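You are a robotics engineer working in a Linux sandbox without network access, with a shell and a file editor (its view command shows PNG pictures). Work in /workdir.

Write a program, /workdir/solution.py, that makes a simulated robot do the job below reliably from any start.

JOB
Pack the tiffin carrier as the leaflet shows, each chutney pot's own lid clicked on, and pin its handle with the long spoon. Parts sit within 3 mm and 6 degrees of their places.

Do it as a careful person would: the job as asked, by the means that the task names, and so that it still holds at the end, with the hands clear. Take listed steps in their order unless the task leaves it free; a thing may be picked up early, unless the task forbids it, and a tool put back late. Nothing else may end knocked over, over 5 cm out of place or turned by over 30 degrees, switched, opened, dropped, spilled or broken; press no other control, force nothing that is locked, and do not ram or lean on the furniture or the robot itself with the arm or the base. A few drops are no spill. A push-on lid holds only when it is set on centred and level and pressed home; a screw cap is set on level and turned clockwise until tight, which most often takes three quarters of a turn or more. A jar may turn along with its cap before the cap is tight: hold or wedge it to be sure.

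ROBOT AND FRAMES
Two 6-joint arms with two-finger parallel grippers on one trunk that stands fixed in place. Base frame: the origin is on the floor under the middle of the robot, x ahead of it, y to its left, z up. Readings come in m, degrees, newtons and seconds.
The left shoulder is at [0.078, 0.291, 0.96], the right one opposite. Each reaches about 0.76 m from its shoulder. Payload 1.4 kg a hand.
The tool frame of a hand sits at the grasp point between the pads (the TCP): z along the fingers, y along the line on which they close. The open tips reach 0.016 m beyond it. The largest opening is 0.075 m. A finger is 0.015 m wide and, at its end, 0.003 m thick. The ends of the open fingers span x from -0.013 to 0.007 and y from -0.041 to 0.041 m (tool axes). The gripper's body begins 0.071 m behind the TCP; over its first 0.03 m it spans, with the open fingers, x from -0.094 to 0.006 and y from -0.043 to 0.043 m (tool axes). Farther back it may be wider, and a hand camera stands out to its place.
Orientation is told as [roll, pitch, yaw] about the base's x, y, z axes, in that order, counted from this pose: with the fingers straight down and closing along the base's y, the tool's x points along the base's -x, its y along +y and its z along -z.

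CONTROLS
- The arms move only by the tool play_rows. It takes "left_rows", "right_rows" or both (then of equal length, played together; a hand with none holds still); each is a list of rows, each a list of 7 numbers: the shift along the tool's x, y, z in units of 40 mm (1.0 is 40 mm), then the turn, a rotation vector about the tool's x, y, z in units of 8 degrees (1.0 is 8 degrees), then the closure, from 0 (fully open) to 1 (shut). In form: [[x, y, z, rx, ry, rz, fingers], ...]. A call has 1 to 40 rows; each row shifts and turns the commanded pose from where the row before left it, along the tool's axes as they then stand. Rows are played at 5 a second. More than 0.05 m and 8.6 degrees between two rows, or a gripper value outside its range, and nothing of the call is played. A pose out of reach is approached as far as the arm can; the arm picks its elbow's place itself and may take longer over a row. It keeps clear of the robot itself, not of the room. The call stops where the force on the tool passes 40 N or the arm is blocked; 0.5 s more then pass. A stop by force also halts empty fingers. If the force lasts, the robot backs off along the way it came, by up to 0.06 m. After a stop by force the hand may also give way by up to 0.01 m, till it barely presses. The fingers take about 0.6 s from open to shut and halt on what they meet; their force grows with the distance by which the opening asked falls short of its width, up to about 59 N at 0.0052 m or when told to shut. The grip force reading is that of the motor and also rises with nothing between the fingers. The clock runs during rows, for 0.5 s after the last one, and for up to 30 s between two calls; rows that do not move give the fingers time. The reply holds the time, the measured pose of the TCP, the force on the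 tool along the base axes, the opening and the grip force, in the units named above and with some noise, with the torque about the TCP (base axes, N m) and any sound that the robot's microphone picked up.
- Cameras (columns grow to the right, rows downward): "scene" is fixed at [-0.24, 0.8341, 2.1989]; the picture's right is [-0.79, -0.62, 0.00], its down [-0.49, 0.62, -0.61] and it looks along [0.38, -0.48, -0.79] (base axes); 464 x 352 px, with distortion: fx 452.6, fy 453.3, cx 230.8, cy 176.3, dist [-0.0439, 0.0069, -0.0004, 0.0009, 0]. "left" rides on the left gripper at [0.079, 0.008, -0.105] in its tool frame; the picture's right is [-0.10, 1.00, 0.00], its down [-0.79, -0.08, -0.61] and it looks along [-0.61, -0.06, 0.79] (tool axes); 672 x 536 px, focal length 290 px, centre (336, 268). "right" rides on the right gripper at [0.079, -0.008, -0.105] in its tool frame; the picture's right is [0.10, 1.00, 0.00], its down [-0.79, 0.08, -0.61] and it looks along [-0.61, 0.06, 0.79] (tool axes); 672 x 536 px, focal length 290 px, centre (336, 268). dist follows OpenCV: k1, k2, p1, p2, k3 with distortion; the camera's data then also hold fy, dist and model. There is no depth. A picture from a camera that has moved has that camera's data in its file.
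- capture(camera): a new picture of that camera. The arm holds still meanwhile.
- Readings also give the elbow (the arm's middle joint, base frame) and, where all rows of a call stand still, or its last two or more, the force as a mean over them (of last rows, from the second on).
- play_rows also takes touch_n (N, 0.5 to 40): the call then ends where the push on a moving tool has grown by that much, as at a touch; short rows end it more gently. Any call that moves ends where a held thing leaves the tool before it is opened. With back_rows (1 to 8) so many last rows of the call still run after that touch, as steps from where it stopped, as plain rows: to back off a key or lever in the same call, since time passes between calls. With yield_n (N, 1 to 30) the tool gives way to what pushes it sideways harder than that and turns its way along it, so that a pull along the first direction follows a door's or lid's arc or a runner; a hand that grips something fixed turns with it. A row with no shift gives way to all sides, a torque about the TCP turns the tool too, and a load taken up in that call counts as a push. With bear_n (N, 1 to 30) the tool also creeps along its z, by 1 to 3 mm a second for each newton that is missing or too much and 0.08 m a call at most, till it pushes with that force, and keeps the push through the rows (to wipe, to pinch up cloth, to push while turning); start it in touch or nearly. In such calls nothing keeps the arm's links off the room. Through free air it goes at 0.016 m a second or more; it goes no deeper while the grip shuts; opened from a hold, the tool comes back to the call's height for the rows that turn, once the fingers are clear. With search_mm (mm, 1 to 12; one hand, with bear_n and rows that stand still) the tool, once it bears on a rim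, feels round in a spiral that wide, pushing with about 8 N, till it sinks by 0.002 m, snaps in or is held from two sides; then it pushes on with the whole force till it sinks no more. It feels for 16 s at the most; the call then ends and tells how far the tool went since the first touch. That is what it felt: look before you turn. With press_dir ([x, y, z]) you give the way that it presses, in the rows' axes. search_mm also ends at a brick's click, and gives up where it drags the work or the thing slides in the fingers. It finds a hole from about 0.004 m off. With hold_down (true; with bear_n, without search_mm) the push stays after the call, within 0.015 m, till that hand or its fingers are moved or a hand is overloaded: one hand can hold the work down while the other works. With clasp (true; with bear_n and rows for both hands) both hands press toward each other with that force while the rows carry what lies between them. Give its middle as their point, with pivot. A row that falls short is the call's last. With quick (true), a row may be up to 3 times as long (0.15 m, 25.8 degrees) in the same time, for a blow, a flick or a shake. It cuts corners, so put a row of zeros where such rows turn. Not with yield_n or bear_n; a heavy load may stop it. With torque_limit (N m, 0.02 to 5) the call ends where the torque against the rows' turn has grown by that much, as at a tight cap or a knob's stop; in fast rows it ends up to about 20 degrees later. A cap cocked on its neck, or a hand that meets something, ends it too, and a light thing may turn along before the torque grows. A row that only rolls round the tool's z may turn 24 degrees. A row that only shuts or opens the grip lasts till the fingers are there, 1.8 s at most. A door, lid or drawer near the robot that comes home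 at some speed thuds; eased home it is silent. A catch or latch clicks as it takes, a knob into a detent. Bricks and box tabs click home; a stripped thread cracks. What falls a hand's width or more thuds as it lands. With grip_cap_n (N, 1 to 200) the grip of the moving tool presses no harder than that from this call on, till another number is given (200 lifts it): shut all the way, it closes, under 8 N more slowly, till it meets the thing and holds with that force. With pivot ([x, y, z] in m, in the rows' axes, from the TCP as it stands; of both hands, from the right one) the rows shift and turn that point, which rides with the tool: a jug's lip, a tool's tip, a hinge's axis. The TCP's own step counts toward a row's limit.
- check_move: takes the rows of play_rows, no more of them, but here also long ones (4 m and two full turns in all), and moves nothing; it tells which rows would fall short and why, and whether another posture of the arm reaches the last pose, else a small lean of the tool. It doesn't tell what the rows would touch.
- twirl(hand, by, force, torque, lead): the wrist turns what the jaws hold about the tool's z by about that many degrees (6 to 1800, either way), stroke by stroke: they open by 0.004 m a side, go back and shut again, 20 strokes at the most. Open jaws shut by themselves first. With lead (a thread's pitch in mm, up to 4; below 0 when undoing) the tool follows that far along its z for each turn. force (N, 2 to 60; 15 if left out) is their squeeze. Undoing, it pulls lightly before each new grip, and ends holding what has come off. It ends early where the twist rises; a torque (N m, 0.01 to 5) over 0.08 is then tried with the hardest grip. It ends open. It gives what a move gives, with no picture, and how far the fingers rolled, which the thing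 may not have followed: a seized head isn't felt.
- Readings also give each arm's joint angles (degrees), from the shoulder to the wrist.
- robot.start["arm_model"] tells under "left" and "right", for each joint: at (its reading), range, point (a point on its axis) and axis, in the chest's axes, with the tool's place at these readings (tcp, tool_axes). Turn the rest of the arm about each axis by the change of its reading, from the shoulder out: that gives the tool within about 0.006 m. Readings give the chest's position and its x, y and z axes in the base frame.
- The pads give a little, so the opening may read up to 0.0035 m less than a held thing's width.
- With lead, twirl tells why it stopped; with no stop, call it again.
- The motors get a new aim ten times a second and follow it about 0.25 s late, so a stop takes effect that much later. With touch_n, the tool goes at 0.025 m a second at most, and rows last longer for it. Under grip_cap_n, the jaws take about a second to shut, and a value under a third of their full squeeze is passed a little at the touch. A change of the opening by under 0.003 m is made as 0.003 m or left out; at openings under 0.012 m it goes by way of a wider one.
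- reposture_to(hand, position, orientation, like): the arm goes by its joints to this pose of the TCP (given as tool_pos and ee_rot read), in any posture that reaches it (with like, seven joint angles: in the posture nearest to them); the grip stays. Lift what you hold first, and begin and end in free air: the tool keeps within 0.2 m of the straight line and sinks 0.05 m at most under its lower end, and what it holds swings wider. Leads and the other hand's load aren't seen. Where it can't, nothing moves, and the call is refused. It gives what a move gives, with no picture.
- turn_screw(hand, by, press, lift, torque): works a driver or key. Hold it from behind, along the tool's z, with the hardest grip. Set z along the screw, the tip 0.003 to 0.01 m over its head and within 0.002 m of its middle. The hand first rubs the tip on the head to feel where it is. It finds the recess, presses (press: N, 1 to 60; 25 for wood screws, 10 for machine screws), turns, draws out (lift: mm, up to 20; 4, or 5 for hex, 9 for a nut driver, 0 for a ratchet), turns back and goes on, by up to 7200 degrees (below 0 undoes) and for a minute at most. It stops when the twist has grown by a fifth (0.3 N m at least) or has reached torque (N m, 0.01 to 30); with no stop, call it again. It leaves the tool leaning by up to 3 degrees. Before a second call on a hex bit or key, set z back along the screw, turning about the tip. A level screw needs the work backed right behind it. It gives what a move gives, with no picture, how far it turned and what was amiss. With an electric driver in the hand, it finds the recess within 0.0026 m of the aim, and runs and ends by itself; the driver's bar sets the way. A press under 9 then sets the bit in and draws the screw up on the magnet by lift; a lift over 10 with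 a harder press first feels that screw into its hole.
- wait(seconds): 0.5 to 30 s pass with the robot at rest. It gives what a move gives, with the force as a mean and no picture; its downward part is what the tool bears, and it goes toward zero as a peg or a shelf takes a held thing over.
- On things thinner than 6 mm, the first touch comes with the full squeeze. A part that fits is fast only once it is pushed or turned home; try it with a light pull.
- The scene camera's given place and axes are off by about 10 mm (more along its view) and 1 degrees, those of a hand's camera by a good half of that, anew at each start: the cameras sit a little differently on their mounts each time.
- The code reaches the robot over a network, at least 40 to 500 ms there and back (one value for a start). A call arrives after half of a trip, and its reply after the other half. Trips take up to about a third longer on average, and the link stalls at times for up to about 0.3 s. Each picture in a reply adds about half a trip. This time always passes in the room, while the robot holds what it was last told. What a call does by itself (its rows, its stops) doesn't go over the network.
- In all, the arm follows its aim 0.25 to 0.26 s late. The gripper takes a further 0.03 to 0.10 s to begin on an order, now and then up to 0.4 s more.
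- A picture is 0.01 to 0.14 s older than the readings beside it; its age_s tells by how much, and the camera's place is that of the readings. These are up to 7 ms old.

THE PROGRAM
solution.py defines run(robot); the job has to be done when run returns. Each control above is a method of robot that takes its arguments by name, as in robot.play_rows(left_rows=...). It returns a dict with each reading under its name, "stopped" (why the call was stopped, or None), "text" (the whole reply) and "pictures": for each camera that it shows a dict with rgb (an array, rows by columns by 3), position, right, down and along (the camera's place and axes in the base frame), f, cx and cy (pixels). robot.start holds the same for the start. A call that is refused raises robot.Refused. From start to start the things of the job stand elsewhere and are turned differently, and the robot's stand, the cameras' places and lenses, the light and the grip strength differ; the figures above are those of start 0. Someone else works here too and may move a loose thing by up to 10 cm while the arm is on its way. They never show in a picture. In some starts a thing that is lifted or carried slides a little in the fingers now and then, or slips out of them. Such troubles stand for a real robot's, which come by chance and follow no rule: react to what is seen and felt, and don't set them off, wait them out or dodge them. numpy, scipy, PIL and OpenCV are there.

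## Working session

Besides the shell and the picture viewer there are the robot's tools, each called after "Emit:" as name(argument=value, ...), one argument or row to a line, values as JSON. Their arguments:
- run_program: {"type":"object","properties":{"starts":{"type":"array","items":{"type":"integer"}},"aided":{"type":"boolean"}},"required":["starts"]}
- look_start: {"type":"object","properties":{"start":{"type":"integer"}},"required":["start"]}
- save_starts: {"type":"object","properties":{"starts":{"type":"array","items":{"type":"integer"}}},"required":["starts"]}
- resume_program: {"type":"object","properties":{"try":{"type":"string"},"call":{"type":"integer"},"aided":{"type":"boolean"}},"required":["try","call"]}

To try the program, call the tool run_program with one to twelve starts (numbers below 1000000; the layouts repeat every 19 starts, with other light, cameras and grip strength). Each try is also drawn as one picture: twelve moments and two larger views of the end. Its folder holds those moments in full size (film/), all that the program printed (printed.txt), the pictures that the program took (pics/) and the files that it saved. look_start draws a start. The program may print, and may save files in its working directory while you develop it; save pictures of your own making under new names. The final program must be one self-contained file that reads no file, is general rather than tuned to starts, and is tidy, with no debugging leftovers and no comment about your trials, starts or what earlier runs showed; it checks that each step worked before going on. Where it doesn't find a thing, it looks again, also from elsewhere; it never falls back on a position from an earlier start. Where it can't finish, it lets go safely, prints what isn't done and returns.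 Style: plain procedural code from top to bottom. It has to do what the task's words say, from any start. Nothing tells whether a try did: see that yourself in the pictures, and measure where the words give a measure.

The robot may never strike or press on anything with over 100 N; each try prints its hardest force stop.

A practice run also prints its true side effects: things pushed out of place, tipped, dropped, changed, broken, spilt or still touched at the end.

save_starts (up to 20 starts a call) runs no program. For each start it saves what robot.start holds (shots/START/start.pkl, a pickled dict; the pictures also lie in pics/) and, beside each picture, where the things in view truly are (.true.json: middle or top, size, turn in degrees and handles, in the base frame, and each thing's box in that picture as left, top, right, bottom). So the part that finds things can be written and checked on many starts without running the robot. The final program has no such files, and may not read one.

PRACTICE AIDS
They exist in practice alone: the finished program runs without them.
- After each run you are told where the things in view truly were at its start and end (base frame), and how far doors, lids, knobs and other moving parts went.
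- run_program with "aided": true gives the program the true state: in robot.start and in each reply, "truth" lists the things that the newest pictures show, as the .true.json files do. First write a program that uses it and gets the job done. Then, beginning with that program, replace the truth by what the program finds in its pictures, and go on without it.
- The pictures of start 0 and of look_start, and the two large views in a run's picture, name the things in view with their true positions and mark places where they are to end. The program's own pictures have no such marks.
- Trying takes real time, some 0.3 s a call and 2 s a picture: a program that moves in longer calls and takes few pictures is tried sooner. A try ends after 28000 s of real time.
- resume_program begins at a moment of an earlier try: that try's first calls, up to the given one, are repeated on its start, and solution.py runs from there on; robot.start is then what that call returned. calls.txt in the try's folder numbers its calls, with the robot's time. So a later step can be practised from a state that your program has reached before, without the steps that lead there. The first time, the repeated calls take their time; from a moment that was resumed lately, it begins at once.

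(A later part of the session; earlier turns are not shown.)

```bash
cd /workdir; wc -l src/*; cat dev/build.py
```

```text
  116 src/a_geometry.py
  109 src/b_shapes.py
  126 src/c_filter.py
  222 src/d_seeing.py
  274 src/e_moving.py
  208 src/f_survey.py
  112 src/g_planning.py
  323 src/h_job.py
 1490 total
#!/usr/bin/env python3
"""build.py [final] | [exp.py [state.pkl]]"""
import sys,glob,base64,zlib
src=''.join(open(f).read() for f in sorted(glob.glob('/workdir/src/[a-z]_*.py')))
if sys.argv[1:]==['final']:
    src=''.join(l for l in src.splitlines(True) if not l.rstrip().endswith('#D'))
    while '\n\n\n\n' in src: src=src.replace('\n\n\n\n','\n\n\n')
else:
    if len(sys.argv)>2: src+='\nSAVED=%r\n'%base64.b64encode(zlib.compress(open(sys.argv[2],'rb').read()))+'def RESUME(robot):\n    begin(robot.start if "left_tool_pos" in robot.start else FAKE); RESTORE(pickle.loads(zlib.decompress(base64.b64decode(SAVED))))\nFAKE={h+k:v for h in ("left","right") for k,v in dict(_tool_pos=[.3,0,.95],_ee_rot=[0,0,0],_opening=.075,_force=[0,0,0]).items()}\n'
    if len(sys.argv)>1: src+=open(sys.argv[1]).read()
    src+=open('/workdir/dev/dbg.py').read()
compile(src,'s','exec'); open('/workdir/solution.py','w').write(src); print(len(src.splitlines()),'lines')
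```

```bash
cd /workdir; ls -d src_027; cd dev; python3 build.py final; sed -n 1,350p ../solution.py
```

```text
src_027
1456 lines
"""Packs the tiffin carrier as its leaflet shows and pins the handle with the long spoon.

Lengths are in mm and angles in degrees; a pose is a 4 x 4 matrix. One Kalman filter holds the errors of
both arms and their cameras together with the poses of all things. It is fed by fitting each thing's
outline to the edges in the hand cameras' pictures.
"""
from contextlib import contextmanager

import cv2
import numpy as np
from numpy.linalg import inv, norm
from scipy.spatial import cKDTree
from scipy.spatial.transform import Rotation

# ---------------------------------------------------------------- poses and the arm

SIDE = {"left": 1, "right": -1}
OTHER = {"left": "right", "right": "left"}
LIMITS = np.array([[-148, 173], [-88, 118], [20, 175], [-88, 88], [2, 178], [-118, 118]], float)
FRICTION = np.array([0.17, 0.42, 0.22, 0.22, 0.22, 0.2])
STIFFNESS = np.array([1400, 1400, 1400, 175, 175, 175])
LEVERS = np.array([8, 7, 6, 4, 3, 3])
DOWN = np.diag([-1.0, 1.0, -1.0])
X, Y, Z = np.eye(3)


def pose(p=(0, 0, 0), R=np.eye(3)):
    p = np.asarray(p, float)
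    T = np.zeros(np.broadcast_shapes(p.shape[:-1], R.shape[:-2]) + (4, 4))
    T[..., :3, :3], T[..., :3, 3], T[..., 3, 3] = R, p, 1
    return T


def turn(v):
    return Rotation.from_rotvec(v, degrees=True).as_matrix()


def turn_of(T):
    return Rotation.from_matrix(T[..., :3, :3]).as_rotvec(degrees=True)


def nudge(v):
    """The pose that a shift and a rotation vector, six numbers in all, stand for."""
    return pose(v[..., :3], turn(v[..., 3:]))


def spin(T, vectors):
    return vectors @ np.swapaxes(T[..., :3, :3], -1, -2)


def apply(T, points):
    return spin(T, np.asarray(points, float)) + T[..., None, :3, 3]


def dot(a, b):
    return np.einsum("...i,...i->...", a, b)


def length(vectors):
    return np.sqrt(dot(vectors, vectors))[..., None] + 1e-9


def grid(*axes):
    return np.stack(np.meshgrid(*axes, indexing="ij"), -1).reshape(-1, len(axes))


def yaw_of(T):
    return np.degrees(np.arctan2(T[1, 0], T[0, 0]))


def facing(heading, lean, tilt=0):
    """Tool axes with the fingers down, leaning out along the heading and tilted sideways."""
    angles = np.stack(np.broadcast_arrays(heading, tilt, -np.asarray(lean)), -1)
    return Rotation.from_euler("ZXY", angles, degrees=True).as_matrix() @ DOWN


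def twists(T):
    """How shifts along and turns about the axes of T move a body, told at the base frame's origin."""
    R, M = T[:3, :3], np.zeros((6, 6))
    M[:3, :3], M[3:, 3:], M[:3, 3:] = R, R, np.radians(np.cross(T[:3, 3], R.T).T)
    return M


def joints(hand, T):
    """The six joint angles that put the tool at T; out of reach, the elbow comes out under its limit."""
    s, x, z = SIDE[hand], T[..., :3, 0], T[..., :3, 2]
    wrist = T[..., :3, 3] - 166.3 * z - 44 * x - [60, 300 * s, 960]
    heading = np.arctan2(wrist[..., 1], wrist[..., 0])
    c, n = np.cos(heading), np.sin(heading)
    dip = np.arctan2(-z[..., 2], z[..., 0] * c + z[..., 1] * n)
    swing = np.arcsin(np.clip(z[..., 1] * c - z[..., 0] * n, -1, 1))
    out = np.hypot(wrist[..., 0], wrist[..., 1]) - 20 - 74 * np.cos(dip)
    up = wrist[..., 2] + 74 * np.sin(dip)
    upper, fore = 264, np.hypot(245, 60)
    bend = np.arccos(np.clip((out**2 + up**2 - upper**2 - fore**2) / (2 * upper * fore), -1, 1))
    shoulder = np.arctan2(out, up) - np.arctan2(fore * np.sin(bend), upper + fore * np.cos(bend))
    elbow = bend + np.arctan2(60, 245)
    x0 = -np.stack([np.sin(dip) * c, np.sin(dip) * n, np.cos(dip)], -1)
    roll = np.arctan2(dot(np.cross(x0, x), z), dot(x0, x))
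    return np.degrees(np.stack([-s * heading, shoulder, elbow, dip + np.pi / 2 - shoulder - elbow,
                                np.pi / 2 + s * swing, -s * roll], -1))


def chain(hand, q):
    """The tool's pose at these joint angles, with each joint's axis and a point on it."""
    s = SIDE[hand]
    p, R, axes, points = np.zeros(q.shape[:-1] + (3,)) + [60, 300 * s, 960], turn(0 * q[..., :3]), [], []
    links = [[20, 0, 0], [0, 0, 264], [245, 0, 60], [74, 0, 0], [0, 0, 0], [166.3, 0, -44]]
    for axis, angle, link in zip([-s * Z, Y, Y, Y, s * Z, -s * X], (q - [0, 0, 90, 0, 90, 0]).T, links):
        axes.append(R @ axis)
        points.append(p)
        R = R @ turn(np.multiply.outer(angle, axis))
        p = p + R @ link
    return pose(p, R @ [Z, Y, -X]), np.stack(axes, -2), np.stack(points, -2)


# ---------------------------------------------------------------- the shapes of the things


def wire(corners, across=Z, thickness=0, rounding=(0, 0, 0), step=4):
    """Samples along a plate's edge: place, direction, outward side, half thickness and radii of rounding."""
    corners, rows = np.asarray(corners, float), []
    for a, b in zip(corners, corners[1:]):
        along, n = (b - a) / norm(b - a), max(1, round(norm(b - a) / step))
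        rows += [np.r_[a + (b - a) * (k + 0.5) / n, along, np.cross(along, across), across * thickness / 2, rounding]
                 for k in range(n)]
    return np.array(rows)


def ring(radius, z, thickness=0, rounding=0, squash=1):
    """Samples round a level circle; a radius below zero makes it the edge of a hole."""
    n = 36 if abs(radius) < 40 else 90
    a = np.linspace(0, 2 * np.pi * np.sign(radius), n + 1)
    r = (radius - rounding) / np.cos(np.pi / n)
    return wire(np.c_[r * np.cos(a), r * np.sin(a), z + 0 * a], Z, thickness, rounding * np.array([1, 1, squash]), np.inf)


def both_ends(edges):
    return np.r_[edges, edges * ([-1, -1, 1] * 5)]


def slotted(x, y, low, high, slot_y, slot_low, slot_high, thickness):
    """The edges of two standing plates, at x and opposite, with a slot through each."""
    plate = [[x, y, low], [x, y, high], [x, -y, high], [x, -y, low]]
    slot = [[x, slot_y, slot_low], [x, -slot_y, slot_low], [x, -slot_y, slot_high], [x, slot_y, slot_high]]
    return both_ends(np.r_[wire(plate, X, thickness), wire(slot + slot[:1], X, thickness)])


def flanks(a, b, radius):
    """The two sides of a cylinder whose axis runs from a to b."""
    return wire([a, b, a], 0 * Z, 0, [radius] * 3)


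def pan(low, floor):
    return np.r_[ring(68.1, 45.2), ring(-64.6, 45.2), ring(67.2, low), ring(-floor, 3.3)[::2], flanks(10 * Z, 40 * Z, 67.2)]


def handle_edges():
    a = np.radians(np.linspace(90, 36, 5))
    quarter = np.r_[17 * np.c_[np.cos(a), np.sin(a)], [[59, 10], [59, 17.6], [77.5, 17.6], [77.5, 15.2], [68.4, 15.2]]]
    quarter = np.c_[quarter, np.full(len(quarter), 1.9)]
    return np.r_[both_ends(wire(np.r_[quarter * [1, -1, 1], quarter[::-1]], Z, 3.8)), ring(-11.1, 1.9, 3.8)[::2],
                 slotted(65.6, 13.1, 6, 65.8, 7.9, 22.8, 31.1, 2.8), flanks([-60, 0, 57.4], [60, 0, 57.4], 7.1)]


def spoon_edges():
    a = np.linspace(-2.6, 2.6, 25)
    stem = np.array([[64, 5.9, 12], [-103, 5.9, 12], [-108.7, 2.8, 12]])
    return np.r_[wire(np.r_[stem, stem[::-1] * [1, -1, 1]], Z, 2.85),
                 wire(np.c_[87.3 + 22 * np.cos(a), 15.7 * np.sin(a), np.full(len(a), 13.6)])]


def fingers(hand, opening):
    """The corners of both fingers' outlines as the hand's camera sees them, in the tool frame."""
    tip = [[7, 7.5, -11.2], [6.8, 2.8, 16], [7, 0, 16], [-6.3, 0.1, 16], [-36, 0.1, -31]]
    plain = [[-16, 24.8, -61.2], [7, 25, -61.2], [7, 25, -53.2]]
    racked = [[-16, 25.4, -68.1], [4.3, 25.4, -68.1], [6.7, 23.8, -49.2]]
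    return [(np.array(root + tip) + Y * opening / 2) * [1, side * SIDE[hand], 1]
            for root, side in ((plain, -1), (racked, 1))]


PAN = [(64.5, 67, 6, 45), (0, 66.5, -3, 2)]
SHAPES = {
    "carrier": dict(edges=np.r_[pan(3, 66.5), slotted(71.55, 13, 48, 173, 7.9, 156.7, 164.9, 2.7)], tubes=PAN,
                    boxes=[(x, -13, 20, x + 3, 13, 157) for x in (-73, 70)]),
    "tier": dict(edges=pan(5, 61.8), tubes=PAN + [(62, 67, 0, 7)]),
    "lid": dict(edges=np.r_[ring(67.6, 7, 3.7), ring(9.7, 25, 0, 2)[::2], ring(9.7, 9.2)[::2], flanks(11 * Z, 24 * Z, 9.7)],
                tubes=[(0, 67.5, 5, 9), (0, 9.5, 7, 26)]),
    "handle": dict(edges=handle_edges(), boxes=[(-68, -10, 0, -12, 10, 3.8), (12, -10, 0, 68, 10, 3.8)]
                   + [(-64, -y, 57.4 - z, 64, y, 57.4 + z) for y, z in ((5.6, 5.6), (7.5, 2.3))]
                   + [(x, -13, low, x + 3, 13, high) for x in (-67, 64) for low, high in ((3, 22), (32, 66))]),
    "spoon": dict(edges=spoon_edges(), boxes=[(-104, -6, 10.5, 65, 6, 13.5)]),
    "pot": dict(edges=np.r_[ring(22.1, 25.4, 0, 0.4), ring(-18.25, 25.4, 0, 0.4), ring(21.15, 3.3, 0, 3.3), flanks(4 * Z, 24 * Z, 21.15)],
                tubes=[(18.5, 21, 4, 25.5), (0, 19, 0, 15)]),
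    "cap": dict(edges=ring(25.25, 4.7, 8.9, 0.3), tubes=[(0, 25.2, 0, 9.4)]),
    "idli": dict(edges=ring(23.05, 9.6, 0, 13, 0.73), tubes=[(0, 20.5, 4.5, 14.7)]),
    "vada": dict(edges=ring(26.15, 9.95, 0, 9.8), tubes=[(0, 23.5, 3.5, 16.5)]),
}
SIZES = dict(carrier=(68, 6, 173), tier=(68, 0, 46), lid=(68, 0, 27), handle=(17, 64, 66), spoon=(8, 102, 15),  # radius, half length, height
             pot=(22, 0, 26), cap=(25.5, 0, 10), idli=(23, 0, 20), vada=(26, 0, 21))


def cloud(edges, tubes=(), boxes=()):
    """Points all over a shape, for the hands to keep clear of."""
    parts = [edges[edges[:, 6:9].any(1), :3]]
    for inner, outer, low, high in tubes:
        radii, heights = np.arange(outer + 1, inner, -15), np.linspace(high, low, 2 + int(high - low) // 15)
        parts += [ring(r, z)[::1 if z == high else 3, :3] for r in radii for z in heights]
    for box in boxes:
        parts.append(grid(*(np.linspace(a, b, 2 + int(b - a) // 8) for a, b in zip(box[:3], box[3:]))))
    return np.concatenate(parts)


STEEL, RED, GREEN, BROWN = (0.34, 0.34), (0.59, 0.22), (0.25, 0.48), (0.5, 0.33)
IDLIS = [nth + " idli" for nth in ("first", "second", "third", "fourth")]
VADAS = [nth + " vada" for nth in ("first", "second", "third")]
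TIERS = ["first tier", "second tier"]
ON_TRAY = {"left": {"green pot": GREEN, "red pot": RED, "green cap": GREEN, "red cap": RED,
                    **dict.fromkeys(TIERS + ["lid"], STEEL)},
           "right": {**dict.fromkeys(VADAS, BROWN), **dict.fromkeys(IDLIS + ["spoon", "handle"], STEEL)}}
THINGS = {**ON_TRAY["left"], **ON_TRAY["right"], "carrier": STEEL}
TABLE, TRAY, RIM = 740, 744, 754
PITCH, FLOOR = 41, 3.7  # of the stacked pans


# ---------------------------------------------------------------- what is known, and how well

USUAL_ERRORS = np.array([[0, 0, 0, 0, 0, 0], [-0.09, 0, 0, -0.03, 0, -0.03], [0, -0.25, -0.55, -1, -0.25, 0]])
ERROR_SPREAD = np.array([[0.7, 0.6, 0.8, 2.5, 2, 3], [0.04, 0.03, 0.04, 0.05, 0.07, 0.05], [0, 0.2, 0.25, 0.4, 0.3, 0]])
WOBBLE = np.array([0.7, 0.8, 0.7, 0.2, 0.18, 0.2])
arms, frames, belief = {}, {}, {}
chance = np.random.default_rng(0)


def unknowns(spread):
    """Adds numbers that are zero give or take their spread to the filter and returns their indices."""
    n = len(belief["mean"])
    belief["mean"] = np.pad(belief["mean"], (0, len(spread)))
    belief["cov"] = np.pad(belief["cov"], (0, len(spread)))
    belief["cov"][n:, n:] = np.diag(np.square(spread))
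    return slice(n, n + len(spread))


def joint_errors(hand, q, play):
    """How far the joints are from their readings, and the terms which that is made of:
    an offset, the side of its play that a joint rests on, and the lever of the hand's weight."""
    T, axes, points = chain(hand, q)
    lever = np.cross(axes, apply(T, [[-44, 0, -110]]) - points)[..., 2] / 300
    terms = np.stack(np.broadcast_arrays(1, play, lever), -2)
    return (terms * (USUAL_ERRORS + belief["mean"][arms[hand]["errors"]].reshape(3, 6))).sum(-2), terms


def arm_model(hand):
    """Where the tool is by the joint readings, and how that depends on the filter's numbers."""
    arm, base = arms[hand], belief["mean"][arms[hand]["base"]]
    errors, terms = joint_errors(hand, arm["q"], arm["play"])
    T, axes, points = chain(hand, arm["q"] + errors)
    J = np.zeros((6, len(belief["mean"])))
    J[:, arm["errors"]] = np.tile(np.c_[np.radians(np.cross(points + base, axes)), axes].T, 3) * terms.ravel()
    J[:3, arm["base"]] = np.eye(3)
    return pose(base) @ T, J


def locate(name):
    """The pose of a hand, camera, finger or thing, and how it depends on the filter's numbers."""
    if name is None:
        return np.eye(4), np.zeros((6, len(belief["mean"])))
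    frame = frames[name]
    T, J = arm_model(name) if name in SIDE else locate(frame["on"])
    T = T @ frame["at"] @ nudge(belief["mean"][frame["slot"]])
    J[:, frame["slot"]] = twists(T)
    return T, J


def where(name):
    return locate(name)[0]


def rides_on(name, bases):
    """Whether a thing is one of the bases or moves with one."""
    return name in THINGS and (name in bases or frames[name]["on"] in bases or rides_on(frames[name]["on"], bases))


def loosen(name, spread, about=None):
    """Lets a frame have shifted and turned by this much, along the axes of a pose or else its own."""
    slot = frames[name]["slot"]
    A = (np.eye(6) if about is None else inv(twists(where(name))) @ twists(about)) * spread
    belief["cov"][slot, slot] += A @ A.T


def put(name, T, spread, on=None, about=None):
    """Notes that a thing is at T, give or take the spread, and from now on moves with another frame."""
    frame = frames[name]
    frame.update(on=on, at=inv(where(on)) @ T, known=True, lost=False, failed=[])
    belief["mean"][frame["slot"]] = belief["cov"][frame["slot"]] = belief["cov"][:, frame["slot"]] = 0
    loosen(name, spread, about)


def forget(name):
    frames[name].update(known=False, lost=True)


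def fix(name, axes):
    """Notes that along or about these of its six axes a thing is just as it was put."""
    rows = frames[name]["slot"].start + np.array(axes)
    gain = belief["cov"][:, rows] @ inv(belief["cov"][np.ix_(rows, rows)] + 0.15**2 * np.eye(len(rows)))
    belief["mean"] -= gain @ belief["mean"][rows]
    belief["cov"] -= gain @ belief["cov"][rows]


def note_joints(hand, q):
    """Follows the arm to new joint readings; the unexplained part of its error fades as it goes."""
    arm, slot = arms[hand], frames[hand]["slot"]
    kept = np.exp(-norm(q - arm["q"]) / 30 - 0.01)
    arm.update(q=q, play=np.clip(arm["play"] + (q - arm["q"]) / 0.1, -1, 1))
    belief["mean"][slot] *= kept
    belief["cov"][slot] *= kept
    belief["cov"][:, slot] *= kept
    loosen(hand, np.sqrt(1 - kept**2) * WOBBLE)


def note_readings(reply):
    for hand, arm in arms.items():
        R = Rotation.from_euler("xyz", reply[hand + "_ee_rot"], degrees=True).as_matrix() @ DOWN
        arm.update(read=pose(1000 * np.array(reply[hand + "_tool_pos"]), R), opening=1000 * reply[hand + "_opening"],
                   force=np.array(reply[hand + "_force"]))
        note_joints(hand, joints(hand, arm["read"]))


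def begin(start):
    """Sets the filter up. Whatever the joints' errors, the fingertips begin near where they are read."""
    arms.clear()
    frames.clear()
    belief.update(mean=np.zeros(0), cov=np.zeros((0, 0)))
    for hand, s in SIDE.items():
        arms[hand] = dict(errors=unknowns(ERROR_SPREAD.ravel()), base=unknowns([40] * 3), q=np.zeros(6), play=np.zeros(6),
                          sag=np.zeros(6), closure=0.0, holds=None, bears=0)
        axes = np.array([[-0.0975 * s, 0.99524, 0], [-0.78713, -0.07711 * s, -0.61195], [-0.60904, -0.05967 * s, 0.7909]])
        frames[hand] = dict(at=pose(), slot=unknowns(WOBBLE))
        frames[hand, "camera"] = dict(on=hand, at=pose([79, 8 * s, -105], axes.T), slot=unknowns([4, 4, 8, 0.3, 0.3, 0.3]))
    for name, colour in THINGS.items():
        kind = name.split()[-1]
        frames[name] = dict(SHAPES[kind], cloud=cloud(**SHAPES[kind]), size=SIZES[kind], kind=kind, colour=colour,
                            slot=unknowns([0] * 6), known=False, lost=True, on=None)
    note_readings(start)
    for hand, arm in arms.items():
        arm["aim"] = arm["read"]
        J = (inv(twists(arm["read"])) @ arm_model(hand)[1])[:3]
        belief["cov"] -= belief["cov"] @ J.T @ inv(J @ belief["cov"] @ J.T + 7**2 * np.eye(3)) @ J @ belief["cov"]
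```

```bash
cd /workdir; sed -n 351,800p solution.py
```

```text
# ---------------------------------------------------------------- seeing

SLANTS = 12


def project(picture, points):
    return picture["f"] * points[..., :2] / np.maximum(points[..., 2:], 1) + picture["centre"]


def nearest_edges(rgb):
    """The picture's edge points, and for each slant of edge and each pixel the index of the nearest one."""
    mix = np.array([[0.33, 0.33, 0.33], [0.8, -0.8, 0], [0.35, 0.35, -0.7]], np.float32)
    smooth = cv2.GaussianBlur(cv2.transform(np.sqrt(rgb.astype(np.float32) + 10) * 20, mix), (0, 0), 0.8)
    du, dv = cv2.Sobel(smooth, -1, 1, 0, scale=1 / 8), cv2.Sobel(smooth, -1, 0, 1, scale=1 / 8)
    a, b = dot(du, du) - dot(dv, dv), 2 * dot(du, dv)
    size, slant = np.sqrt(np.hypot(a, b)), np.arctan2(b, a) / 2
    across = np.dstack([np.cos(slant), np.sin(slant)])
    pixels = np.dstack(np.indices(size.shape, np.float32)[::-1])
    ahead, behind = (cv2.remap(size, pixels + way * across, None, cv2.INTER_CUBIC) for way in (1, -1))
    floor = np.maximum(max(0.8, 2 * np.median(size)), 0.25 * cv2.dilate(size, np.ones((7, 7))))
    peak = (size > ahead) & (size > behind) & (size > floor)
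    shift = (ahead - behind)[peak] / (4 * size - 2 * ahead - 2 * behind)[peak]
    points, nearest = pixels[peak] + shift[:, None] * across[peak], []
    for k in range(SLANTS):
        alike = np.abs(np.cos(slant[peak] - np.pi * k / SLANTS)) > 0.95
        blank = np.ones(size.shape, np.uint8)
        blank[peak] = ~alike
        labels = cv2.distanceTransformWithLabels(blank, cv2.DIST_L2, 5, labelType=cv2.DIST_LABEL_PIXEL)[1]
        nearest.append(np.r_[0, np.flatnonzero(alike)].astype(np.int32)[labels])
    return points, np.array(nearest)


def prepare(hand, shot):
    points, nearest = nearest_edges(shot["rgb"])
    smooth = cv2.blur(shot["rgb"].astype(np.float32), (3, 3)) + 1
    light = np.log(cv2.GaussianBlur(shot["rgb"].astype(np.float32), (0, 0), 0.7) + 5).mean(2)
    return dict(hand=hand, f=shot["f"], centre=np.array([shot["cx"], shot["cy"]]) - 0.5, points=points, nearest=nearest, light=light,
                tint=smooth[..., :2] / smooth.sum(2, keepdims=True), free=np.pad(np.ones(np.subtract(smooth.shape[:2], 8), np.uint8), 4))


def mask_hands(picture):
    """Marks the pixels that the hands cover."""
    for hand, arm in arms.items():
        opening, to_camera = arm["opening"], inv(where((picture["hand"], "camera"))) @ where(hand)
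        parts = [grid([-94, -12], [-45, 45], [-64, -125]), grid([-76, -12], [-32, 32], [-125, -200]),
                 grid([-12, 100], [-14, 14], [-104, -130]),
                 grid([-20, 7], SIDE[hand] * (opening / 2 + np.array([25, -34])), [-61, -74])]
        for corners in fingers(hand, opening):
            parts += [corners[3:], np.r_[corners[:4], corners[-2:], corners[-1:] - [44, 0, 37]]]
        for corners in (apply(to_camera, part) for part in parts):
            if corners[:, 2].min() > 15:
                hull = cv2.convexHull(np.int32(project(picture, corners).round()))
                cv2.fillConvexPoly(picture["free"], hull, 0)
                cv2.polylines(picture["free"], [hull], True, 0, 7)


def outline(picture, edges, T):
    """Where the edges of a thing at T, in the camera's frame, show: as the thing's own points and
    outward sides, and as places and outward directions in the picture."""
    eye = inv(T)[..., None, :3, 3]
    points, along, out, half, rounding = np.split(edges, [3, 6, 9, 12], 1)
    side = np.cross(along, points - eye)
    distance = length(side)
    outward = side * np.sign(dot(side, out) + 1e-9)[..., None] / distance
    lean = np.minimum(length(rounding * outward) / distance, 1)
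    side = outward * np.sqrt(1 - lean**2) + lean * np.cross(along, side) / distance
    points = points + np.sign(dot(side, half))[..., None] * half + rounding**2 * side / length(rounding * side)
    across = spin(T, side)[..., :2]
    return points, side, project(picture, apply(T, points)), across


def pixel(picture, places):
    height, width = picture["free"].shape
    return (np.clip(places[..., 1] + 0.5, 0, height - 1).astype(int),
            np.clip(places[..., 0] + 0.5, 0, width - 1).astype(int))


def offsets(picture, places, across):
    """The steps from these places to the nearest edges of like slant; far for places out of sight."""
    slant = np.rint(np.arctan2(across[..., 1], across[..., 0]) * SLANTS / np.pi).astype(int) % SLANTS
    v, u = pixel(picture, places)
    return np.where(picture["free"][v, u, None], picture["points"][picture["nearest"][slant, v, u]] - places, 1000)


def hidden(points, eye):
    """Which points a known thing hides from the eye."""
    result, skin = np.zeros(len(points), bool), 0.7
    for name in THINGS:
        if not frames[name]["lost"]:
            back = inv(where(name))
            p = apply(back, points)
            ray = spin(back, eye - points) + 1e-9
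            for box in frames[name].get("boxes", []):
                a, b = (np.add(box[:3], skin) - p) / ray, (np.subtract(box[3:], skin) - p) / ray
                result |= np.minimum(a, b).max(1).clip(0) < np.maximum(a, b).min(1).clip(None, 1)
            for inner, outer, low, high in frames[name].get("tubes", []):
                ends = np.sort(np.clip(([[low + skin], [high - skin]] - p[:, 2]) / ray[:, 2], 0, 1), 0)
                closest = np.clip(-dot(p[:, :2], ray[:, :2]) / dot(ray[:, :2], ray[:, :2]), *ends)
                radii = norm(p[:, :2] + np.vstack([ends, closest])[..., None] * ray[:, :2], axis=-1)
                result |= (ends[0] < ends[1]) & (radii[2] < outer - skin) & (radii.max(0) > inner + skin)
    return result


def in_sight(picture, name):
    """Those edges of a thing or finger that the picture should show."""
    camera, T, edges = where((picture["hand"], "camera")), where(name), frames[name]["edges"]
    points, _, places, _ = outline(picture, edges, inv(camera) @ T)
    free = picture["free"][pixel(picture, places)] > 0
    return edges[free][~hidden(apply(T, points[free]), camera[:3, 3])] if free.any() else edges[free]


def with_load(picture, name):
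    """The edges, all or those in a picture's sight, of a thing and of whatever sits at a well known place on it."""
    parts = [in_sight(picture, name) if picture else frames[name]["edges"]]
    for other in THINGS:
        slot = frames[other]["slot"]
        if frames[other]["on"] == name and not frames[other]["lost"] and belief["cov"][slot, slot][:3, :3].trace() < 2:
            edges, T = with_load(picture, other), inv(where(name)) @ where(other)
            parts.append(np.c_[apply(T, edges[:, :3]), spin(T, edges[:, 3:12].reshape(-1, 3)).reshape(-1, 9), edges[:, 12:]])
    return np.concatenate(parts)


def tinted(picture, name, places, across):
    """Whether the picture has the thing's colour just inside these places of its outline."""
    return norm(picture["tint"][pixel(picture, places - 2 * across)] - frames[name]["colour"], axis=-1) < 0.1


def fit(picture, name, edges, need=0.47, tint=0):
    """Fits these edges of a thing to the picture near where it is thought to be. If the needed share of them
    is found, the filter learns from it. Returns the share, or None for a thing that is out of sight."""
    if len(edges) < max(12, 0.12 * len(frames[name]["edges"])):
        return None
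    (camera, by_camera), (T, by_thing) = locate((picture["hand"], "camera")), locate(name)
    J = inv(twists(T)) @ (by_thing - by_camera)
    root = np.linalg.cholesky(J @ belief["cov"] @ J.T + 1e-6 * np.eye(6))
    T = inv(camera) @ T
    zoom = picture["f"] / np.median(norm(apply(T, edges[:, :3]), axis=1))
    doubt, blur = (norm(root[:3]) + np.radians(norm(root[3:])) * np.abs(edges[:, :3]).max()) * zoom, np.hypot(1, 0.7 * zoom)
    count = int(np.clip(6 * doubt, 24, 120))
    guesses = chance.normal(size=(count, 6)) * np.sqrt(np.linspace(0, 5, count))[:, None]
    for slack in blur + np.array([doubt / 3, doubt / 5, doubt / 10, 0.7, 0.3, 0, 0]):
        tried = T @ nudge(guesses @ root.T)
        points, side, places, across = outline(picture, edges, tried)
        steps = offsets(picture, places, across)
        miss = dot(steps, across / length(across))
        found = 1 / (1 + (0.8 * miss**2 + 0.2 * dot(steps, steps)) / (1.5 * slack)**2)**2
        slope = np.concatenate([side, np.radians(np.cross(points, side))], -1) @ root
        slope *= picture["f"] / apply(tried, points)[..., 2:].clip(20) / length(across)
        weighted = np.swapaxes(slope * found[..., None], 1, 2) * 8 / blur**2 / np.sqrt(len(edges) + 10)
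        firmness = weighted @ slope + np.eye(6)
        guesses = guesses + np.linalg.solve(firmness, weighted @ miss[..., None] - guesses[..., None])[..., 0]
    shares = found.sum(1) / (len(edges) + 4) - 0.005 * dot(guesses, guesses)
    best = np.argmax(shares)
    share = shares[best] * (norm(guesses[best]) < 7)
    if tint and tinted(picture, name, places[best], across[best]).mean() < tint:
        share = 0
    if share >= need:
        gain = belief["cov"] @ J.T @ inv(root).T
        belief["mean"] += gain @ guesses[best]
        belief["cov"] -= gain @ (np.eye(6) - inv(firmness[best])) @ gain.T
    return share


def sharpness(picture, name, poses):
    """How much of a sharp step in brightness lies along a thing's outline at each of the poses; smooth shading counts for nothing."""
    edges = in_sight(picture, name)
    if not len(edges):
        return np.zeros(len(poses))
    _, _, places, across = outline(picture, edges, inv(where((picture["hand"], "camera"))) @ poses)
    a, b, c, d = (cv2.remap(picture["light"], np.float32(places + k * across / length(across)), None, cv2.INTER_LINEAR) for k in (-3, -1, 1, 3))
    return np.tanh(5 * np.abs(c - b - (d - a) / 3)).sum(1)


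def vacant(name, spots):
    """Those spots, each a shift and a rotation vector, at which no other thing of about this one's size is."""
    radius = frames[name]["size"][0]
    for other in THINGS:
        room = radius + frames[other]["size"][0] - 8
        if not frames[other]["lost"] and not rides_on(other, [name]) and abs(frames[other]["size"][0] - radius) < 30:
            spots = spots[norm((spots[:, :3] - where(other)[:3, 3]) / [room, room, 16], axis=1) > 1]
    return spots


def likeness(picture, camera, name, spots, blur=4.5):
    """How well a thing at each of the spots matches the edges and colours of a picture taken from this pose."""
    edges = with_load(None, name)
    edges, scores = edges[::1 + (len(edges) + len(frames[name]["edges"])) // 100], np.zeros(len(spots))
    for first in range(0, len(spots), 2000):
        tried = inv(camera) @ nudge(spots[first:first + 2000])
        _, _, places, across = outline(picture, edges, tried)
        steps = offsets(picture, places, across) * tried[:, 2:3, 3:].clip(100) / picture["f"] / blur
        scores[first:first + 2000] = (tinted(picture, name, places - blur / 2 * across, across) / (1 + dot(steps, steps))).mean(1)
    return scores


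def find(picture, name, spots, spread=(6, 6, 0.2, 0.2, 0.2, 4), need=0.7):
    """Searches the picture for a thing near any of the spots. Of a plain shape, more has to show."""
    frame, spots = frames[name], vacant(name, spots)
    before = dict(frame), {key: value.copy() for key, value in belief.items()}
    scores = likeness(picture, where((picture["hand"], "camera")), name, spots)
    plain = len(frame["edges"]) < 300
    need, best = need + 0.08 * (name == "spoon") if plain else 0.55, None
    for _ in range(min(8, len(spots))):
        spot = spots[np.argmax(scores)]
        scores[norm(spots - spot, axis=1) < 15 + frame["size"][1] / 3] = 0
        put(name, nudge(spot), spread)
        edges = with_load(picture, name)
        share = (fit(picture, name, edges, need=2, tint=0.4) or 0) * min(1, (1.25 if plain else 3) * len(edges) / len(frame["edges"]))
        if share > need:
            need, best = share, spot
    if best is not None:
        packed = name != "carrier" and not frames["carrier"]["lost"] and norm(best[:2] - where("carrier")[:2, 3]) < 60
        put(name, nudge(best), spread, "carrier" if packed else None)
        if fit(picture, name, with_load(picture, name), need - 0.05) >= need - 0.05:
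            return True
    frame.update(before[0])
    belief.update(before[1])
    return False


# ---------------------------------------------------------------- moving

OPEN, ARM_ROOM = 75, 78


@contextmanager
def mishaps_noted(robot):
    """Lets the program go on after a move that was stopped, refused or given up."""
    try:
        yield
    except (RuntimeError, robot.Refused) as mishap:
        print("Mishap:", mishap)


def angles_for(hand, T):
    """The true joint angles that put the tool at T."""
    mean = belief["mean"]
    return joints(hand, pose(-mean[arms[hand]["base"]]) @ T @ inv(nudge(mean[frames[hand]["slot"]])))


def pose_at(hand, q):
    mean = belief["mean"]
    return pose(mean[arms[hand]["base"]]) @ chain(hand, q)[0] @ nudge(mean[frames[hand]["slot"]])


def reach(hand, T):
    """How many degrees the joints stay inside their limits with the tool at T. The last degrees of a
    stretching elbow add little reach and count for less."""
    true = angles_for(hand, T)
    q = true - belief["mean"][arms[hand]["errors"]][:6]
    spare = np.minimum(q, true) - LIMITS[:, 0]
    spare[..., 2] *= np.abs(spare[..., 2]) / 100
    return np.minimum(spare, LIMITS[:, 1] - q).min(-1)


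def links(hand, T):
    """Points along the middle of the arm, from the shoulder to the wrist, with the tool at T."""
    points = chain(hand, joints(hand, T))[2]
    return np.concatenate(np.linspace(points[..., 1:4, :], points[..., 2:5, :], 6), -2)


def arm_cloud(hand, T):
    """Points all over an arm and its hand whose tool is at T."""
    half, ball = arms[hand]["opening"] / 2, np.r_[np.eye(3), -np.eye(3), grid(*[[-0.58, 0.58]] * 3)]
    gripper = np.r_[grid([-94, -44, 7], [-half - 30, 0, half + 30], [-55, -100]), grid([0], [-half, half], [16, -20]),
                    grid([50, 100], [0], [-117]), grid([-80, -8], [-36, 36], [-140, -190])]
    middle = links(hand, T)
    return np.concatenate([apply(T, gripper)] + [middle + ARM_ROOM * way for way in ball], -2)


def obstacles(hand, but=()):
    """Points on the other arm and on all things that this hand does not hold."""
    things = [name for name in THINGS if frames[name]["known"] and not rides_on(name, [hand, *but])]
    return np.concatenate([arm_cloud(OTHER[hand], where(OTHER[hand]))] + [apply(where(name), frames[name]["cloud"]) for name in things])


def hand_gap(hand, T, opening, points):
    """The least distance from the fingers, gripper, camera and wrist, at each of the poses T, to the points,
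    and from the gripper and camera to the height of the trays' rims."""
    gaps = []
    for part in np.array_split(T, 1 + len(T) // 50):
        near = cKDTree(apply(part, [[-10, 0, -80]])[:, 0]).query(points)[0] < 175
        x, y, z = np.moveaxis(apply(inv(part), points[near]), -1, 0).astype(np.float32)
        roll = np.radians(SIDE[hand] * joints(hand, part)[:, 5:]).astype(np.float32)
        ahead = -(x + 44) * np.cos(roll) - y * np.sin(roll)
        out, axis = np.abs(y) - opening / 2, np.hypot(x + 44, y)
        back = np.minimum(out - 2.8 - 0.17 * (16 - z), 0.92 * (out - 7.5 + 0.43 * (z + 11.2)))
        rear = np.minimum(0.75 * (-x - 6.3 - 0.87 * (16 - z)), 0.95 * (z + 39 - 0.32 * (x + 56)))
        solids = [(-out, out - 25.5, back, rear, np.abs(x + 43.5) - 50.5, z - 16, -70 - z),
                  (np.abs(x + 43.5) - 50.5, out - 25.5, np.abs(z + 64) - 5),
                  (np.abs(x + 44) - 50, np.abs(y) - 43, np.abs(z + 86) - 15),
                  (axis - 32, z + 85),
                  (np.abs(x - 30) - 72, np.abs(y - 6 * SIDE[hand]) - 13, np.abs(z + 117) - 14),
                  (np.abs(ahead - 50) - 50, np.sqrt(np.abs(axis**2 - ahead**2) + (z + 166)**2) - 32)]
        gaps.append(np.min([np.max(faces, 0) for faces in solids], (0, 2), initial=50))
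    lowest = apply(T, [[-94, -60, -50], [-94, 60, -50], [100, 0, -105]])[..., 2].min(1)
    return np.minimum(np.concatenate(gaps), lowest - RIM)


def clearance(hand, T, points):
    """The least distance from the arm and what it holds, at each of the poses T, to the points, the trays and the trunk."""
    arm = arms[hand]
    corners = np.r_[grid([-6, 7], [-40, 40], [16]), grid([-94], [-60, 60], [-50]), [[100, 0, -105]]]
    overhead = cKDTree(points[points[:, 2] > TABLE + 180])
    gaps = np.minimum(hand_gap(hand, T, arm["opening"], points), overhead.query(links(hand, T))[0].min(1) - ARM_ROOM)
    if arm["holds"]:
        load, (radius, half, height) = inv(where(hand)) @ where(arm["holds"]), frames[arm["holds"]]["size"]
        near = cKDTree((T @ load)[:, :3, 3]).query(points)[0] < radius + half + height + 50
        x, y, z = np.moveaxis(apply(inv(T @ load), points[near]), -1, 0).astype(np.float32)
        gaps = np.minimum(gaps, np.max([np.hypot((np.abs(x) - half).clip(0), y) - radius, -z, z - height - 40], 0).min(1, initial=50))
        corners = np.r_[corners, apply(load, np.r_[ring(radius, 0)[::6, :3] + half * X, [-(radius + half) * X]])]
    x, _, z = np.moveaxis(apply(T, corners), -1, 0)
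    return np.minimum(gaps, np.min([z - RIM, x - 110, np.maximum(x - 152, z - 875)], (0, 2)))


def play(robot, hand, aims, **options):
    """Sends the commanded pose through the aims, in rows that are cut and rounded as the robot takes them."""
    arm, rows, passed = arms[hand], [], [arms[hand]["aim"]]
    for aim in aims:
        gap = inv(passed[-1]) @ aim
        count = 1 + int(max(norm(gap[:3, 3]) / 40, norm(turn_of(gap)) / 8))
        for part in line(passed[-1], aim, np.arange(1, count + 1) / count):
            step = inv(passed[-1]) @ part
            step = np.r_[step[:3, 3].round(1), turn_of(step).round(2)]
            passed.append(passed[-1] @ nudge(step))
            rows.append([*(step / [40, 40, 40, 8, 8, 8]).tolist(), arm["closure"]])
    for first in range(0, len(rows), 40):
        reply = robot.play_rows(**{hand + "_rows": rows[first:first + 40]}, **options)
        arm["aim"] = passed[min(first + 40, len(rows))]
        if reply["stopped"] or "out of reach" in reply["text"]:
            note_readings(reply)
            arm["aim"] = arm["read"]
            raise RuntimeError(reply["stopped"] or f"the {hand} arm fell short")
    return reply


def drive(robot, hand, path, free=True, push=0):
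    """Takes the joints through a path of true angles. Each is commanded ahead by its friction, by what the
    hand bears or pushes down with, and by the rest of its sag, which is learnt from moves that end in free air."""
    arm = arms[hand]
    ways, sides = [np.zeros(6)], [arm["play"]]
    for step in np.diff(path, axis=0, prepend=[angles_for(hand, where(hand))]):
        ways.append(np.clip(ways[-1] + step / 0.2, -1, 1))
        sides.append(np.clip(sides[-1] + step / 0.1, -1, 1))
    readings = path - joint_errors(hand, path, np.array(sides[1:]))[0]
    T, axes, points = chain(hand, path)
    levers = np.cross(axes, (T @ inv(where(hand)) @ where(arm["holds"] or hand))[:, None, :3, 3] - points)[..., 2]
    ahead = arm["sag"] + np.array(ways[1:]) * FRICTION + levers * np.c_[arm["bears"] - push] / STIFFNESS
    reply = play(robot, hand, chain(hand, readings + ahead)[0])
    if len(path) > 2:
        note_joints(hand, readings[-1] - np.clip(readings[-1] - readings[max(0, len(path) - 6)], -2, 2))
    note_readings(reply)
    if free:
        miss = readings[-1] - arm["q"]
        arm["sag"] = np.clip(arm["sag"] + 0.6 * miss - 0.35 * miss.clip(-0.4, 0.4), -1, 1)
    return reply


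def line(A, B, shares):
    shares = np.asarray(shares)[:, None]
    return pose(A[:3, 3] + shares * (B - A)[:3, 3], A[:3, :3] @ turn(shares * turn_of(inv(A) @ B)))


def distance(A, B):
    """How far two poses are apart, a degree counting as a millimetre."""
    return np.hypot(norm((A - B)[..., :3, 3], axis=-1), norm(turn_of(inv(A) @ B), axis=-1))


def eased(n):
    return (1 - np.cos(np.pi * np.arange(1, n + 1) / n)) / 2


def follow(robot, hand, way, free=True, push=0):
    """Takes the tool through these poses, one to a row."""
    if reach(hand, way).min() < -0.2:
        raise RuntimeError(f"the {hand} arm cannot reach")
    return drive(robot, hand, angles_for(hand, way), free, push)


def slide(robot, hand, T, pace=4, free=True):
    """Moves the tool straight to T, by about so many mm a row."""
    now = where(hand)
    return follow(robot, hand, line(now, T, eased(int(distance(now, T) / pace) + 1)), free)


def settle(robot, hand, T, slack=(0.8, 0.8, 1.4), marks=((0, 0, 10),)):
    """Corrects the tool in free air till these points of it are within the slack of their places at T."""
    misses = []
    for attempt in range(12):
        misses.append((apply(where(hand), marks) - apply(T, marks)) / slack)
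        if length(misses[-1]).max() < 0.9 + 0.08 * attempt and norm(turn_of(inv(T) @ where(hand))) < 1:
            break
        if attempt > 2 and length(np.mean(misses[-2:], 0)).max() > 4:
            arms[hand]["sag"] = np.zeros(6)
            raise RuntimeError(f"something is in the {hand} hand's way")
        slide(robot, hand, T, 3)
    else:
        arms[hand]["sag"] = np.zeros(6)


def detours(hand, ends, count=900):
    """Postures scattered about and above the straight way between two poses."""
    plain, sizes = line(*ends, chance.uniform(-0.5, 1.5, count).clip(0, 1)), chance.random((count, 1))**2
    poses = pose(plain[:, :3, 3] + np.outer(chance.uniform(0, 220, count), Z) + sizes * chance.normal(0, 110, (count, 3)),
                 turn(sizes**2 * chance.normal(0, [8, 8, 70], (count, 3))) @ plain[:, :3, :3])
    limits = LIMITS + belief["mean"][arms[hand]["errors"]][:6, None] + [[60, -60], [45, -3], [15, -15], [4, -3], [4, -4], [4, -4]]
    return np.clip(angles_for(hand, poses), *limits.T)


def span(a, b):
    """About how far the hand goes between two postures."""
    return norm((a - b) * LEVERS, axis=-1)


def tightened(hand, route, is_free):
    """The route without needless corners. With a load, the rest are drawn in, down and away from the table's edge."""
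    kept, load = [0], inv(where(hand)) @ where(arms[hand]["holds"] or hand)
    while (at := kept[-1]) < len(route) - 1:
        kept.append(next(k for k in reversed(range(len(route))) if k == at + 1 or is_free(route[at], route[k])))
    route = np.array(route)[kept]

    def cost(route):
        x, _, z = (pose_at(hand, route) @ load)[:, :3, 3].T
        return span(route[1:], route[:-1]).sum() + 3 * z.max() - 3 * x.min()

    for k in chance.integers(1, len(route) - 1, 150) if len(route) > 2 and arms[hand]["holds"] else []:
        other, sides = route.copy(), route[[k - 1, k + 1]]
        other[k] += chance.random() * (chance.random(2) @ (sides - route[k]) / 3 + chance.normal(0, 20, 6) / LEVERS)
        if cost(other) < cost(route) - 3 and reach(hand, pose_at(hand, other[k])) > 2 and all(is_free(q, other[k]) for q in sides):
            route = other
    return route


def travel(robot, hand, T):
    """Takes the tool to T, clear of everything and with its load level. Routes grow from both ends till they meet."""
    ends, points, held = np.array([where(hand), T]), obstacles(hand), arms[hand]["holds"]
    (first, last), at_ends, ups = angles_for(hand, ends), clearance(hand, ends, points) - 2, ends[:, 2, :3]

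    def free_part(a, b, leeway):
        path = np.linspace(a, b, int(span(a, b) / 7) + 2)
        poses = pose_at(hand, path[1:])
        needed = np.min(at_ends + norm(poses[:, None, :3, 3] - ends[:, :3, 3], axis=-1) / 15, 1, initial=20)
        tipping = np.degrees(norm(poses[:, None, 2, :3] - ups, axis=-1).sum(1) - norm(ups[1] - ups[0])) / 2 if held else 0
        return path[:1 + np.argmax(np.r_[np.maximum(needed - clearance(hand, poses, points), tipping - 12) > leeway, True])]

    trees = [[first]], [[last]]
    for k, target in enumerate([last, *detours(hand, ends)] if reach(hand, T) > -0.2 else []):
        leeway, halves = k / 150, {}
        for side in k % 2, 1 - k % 2:
```

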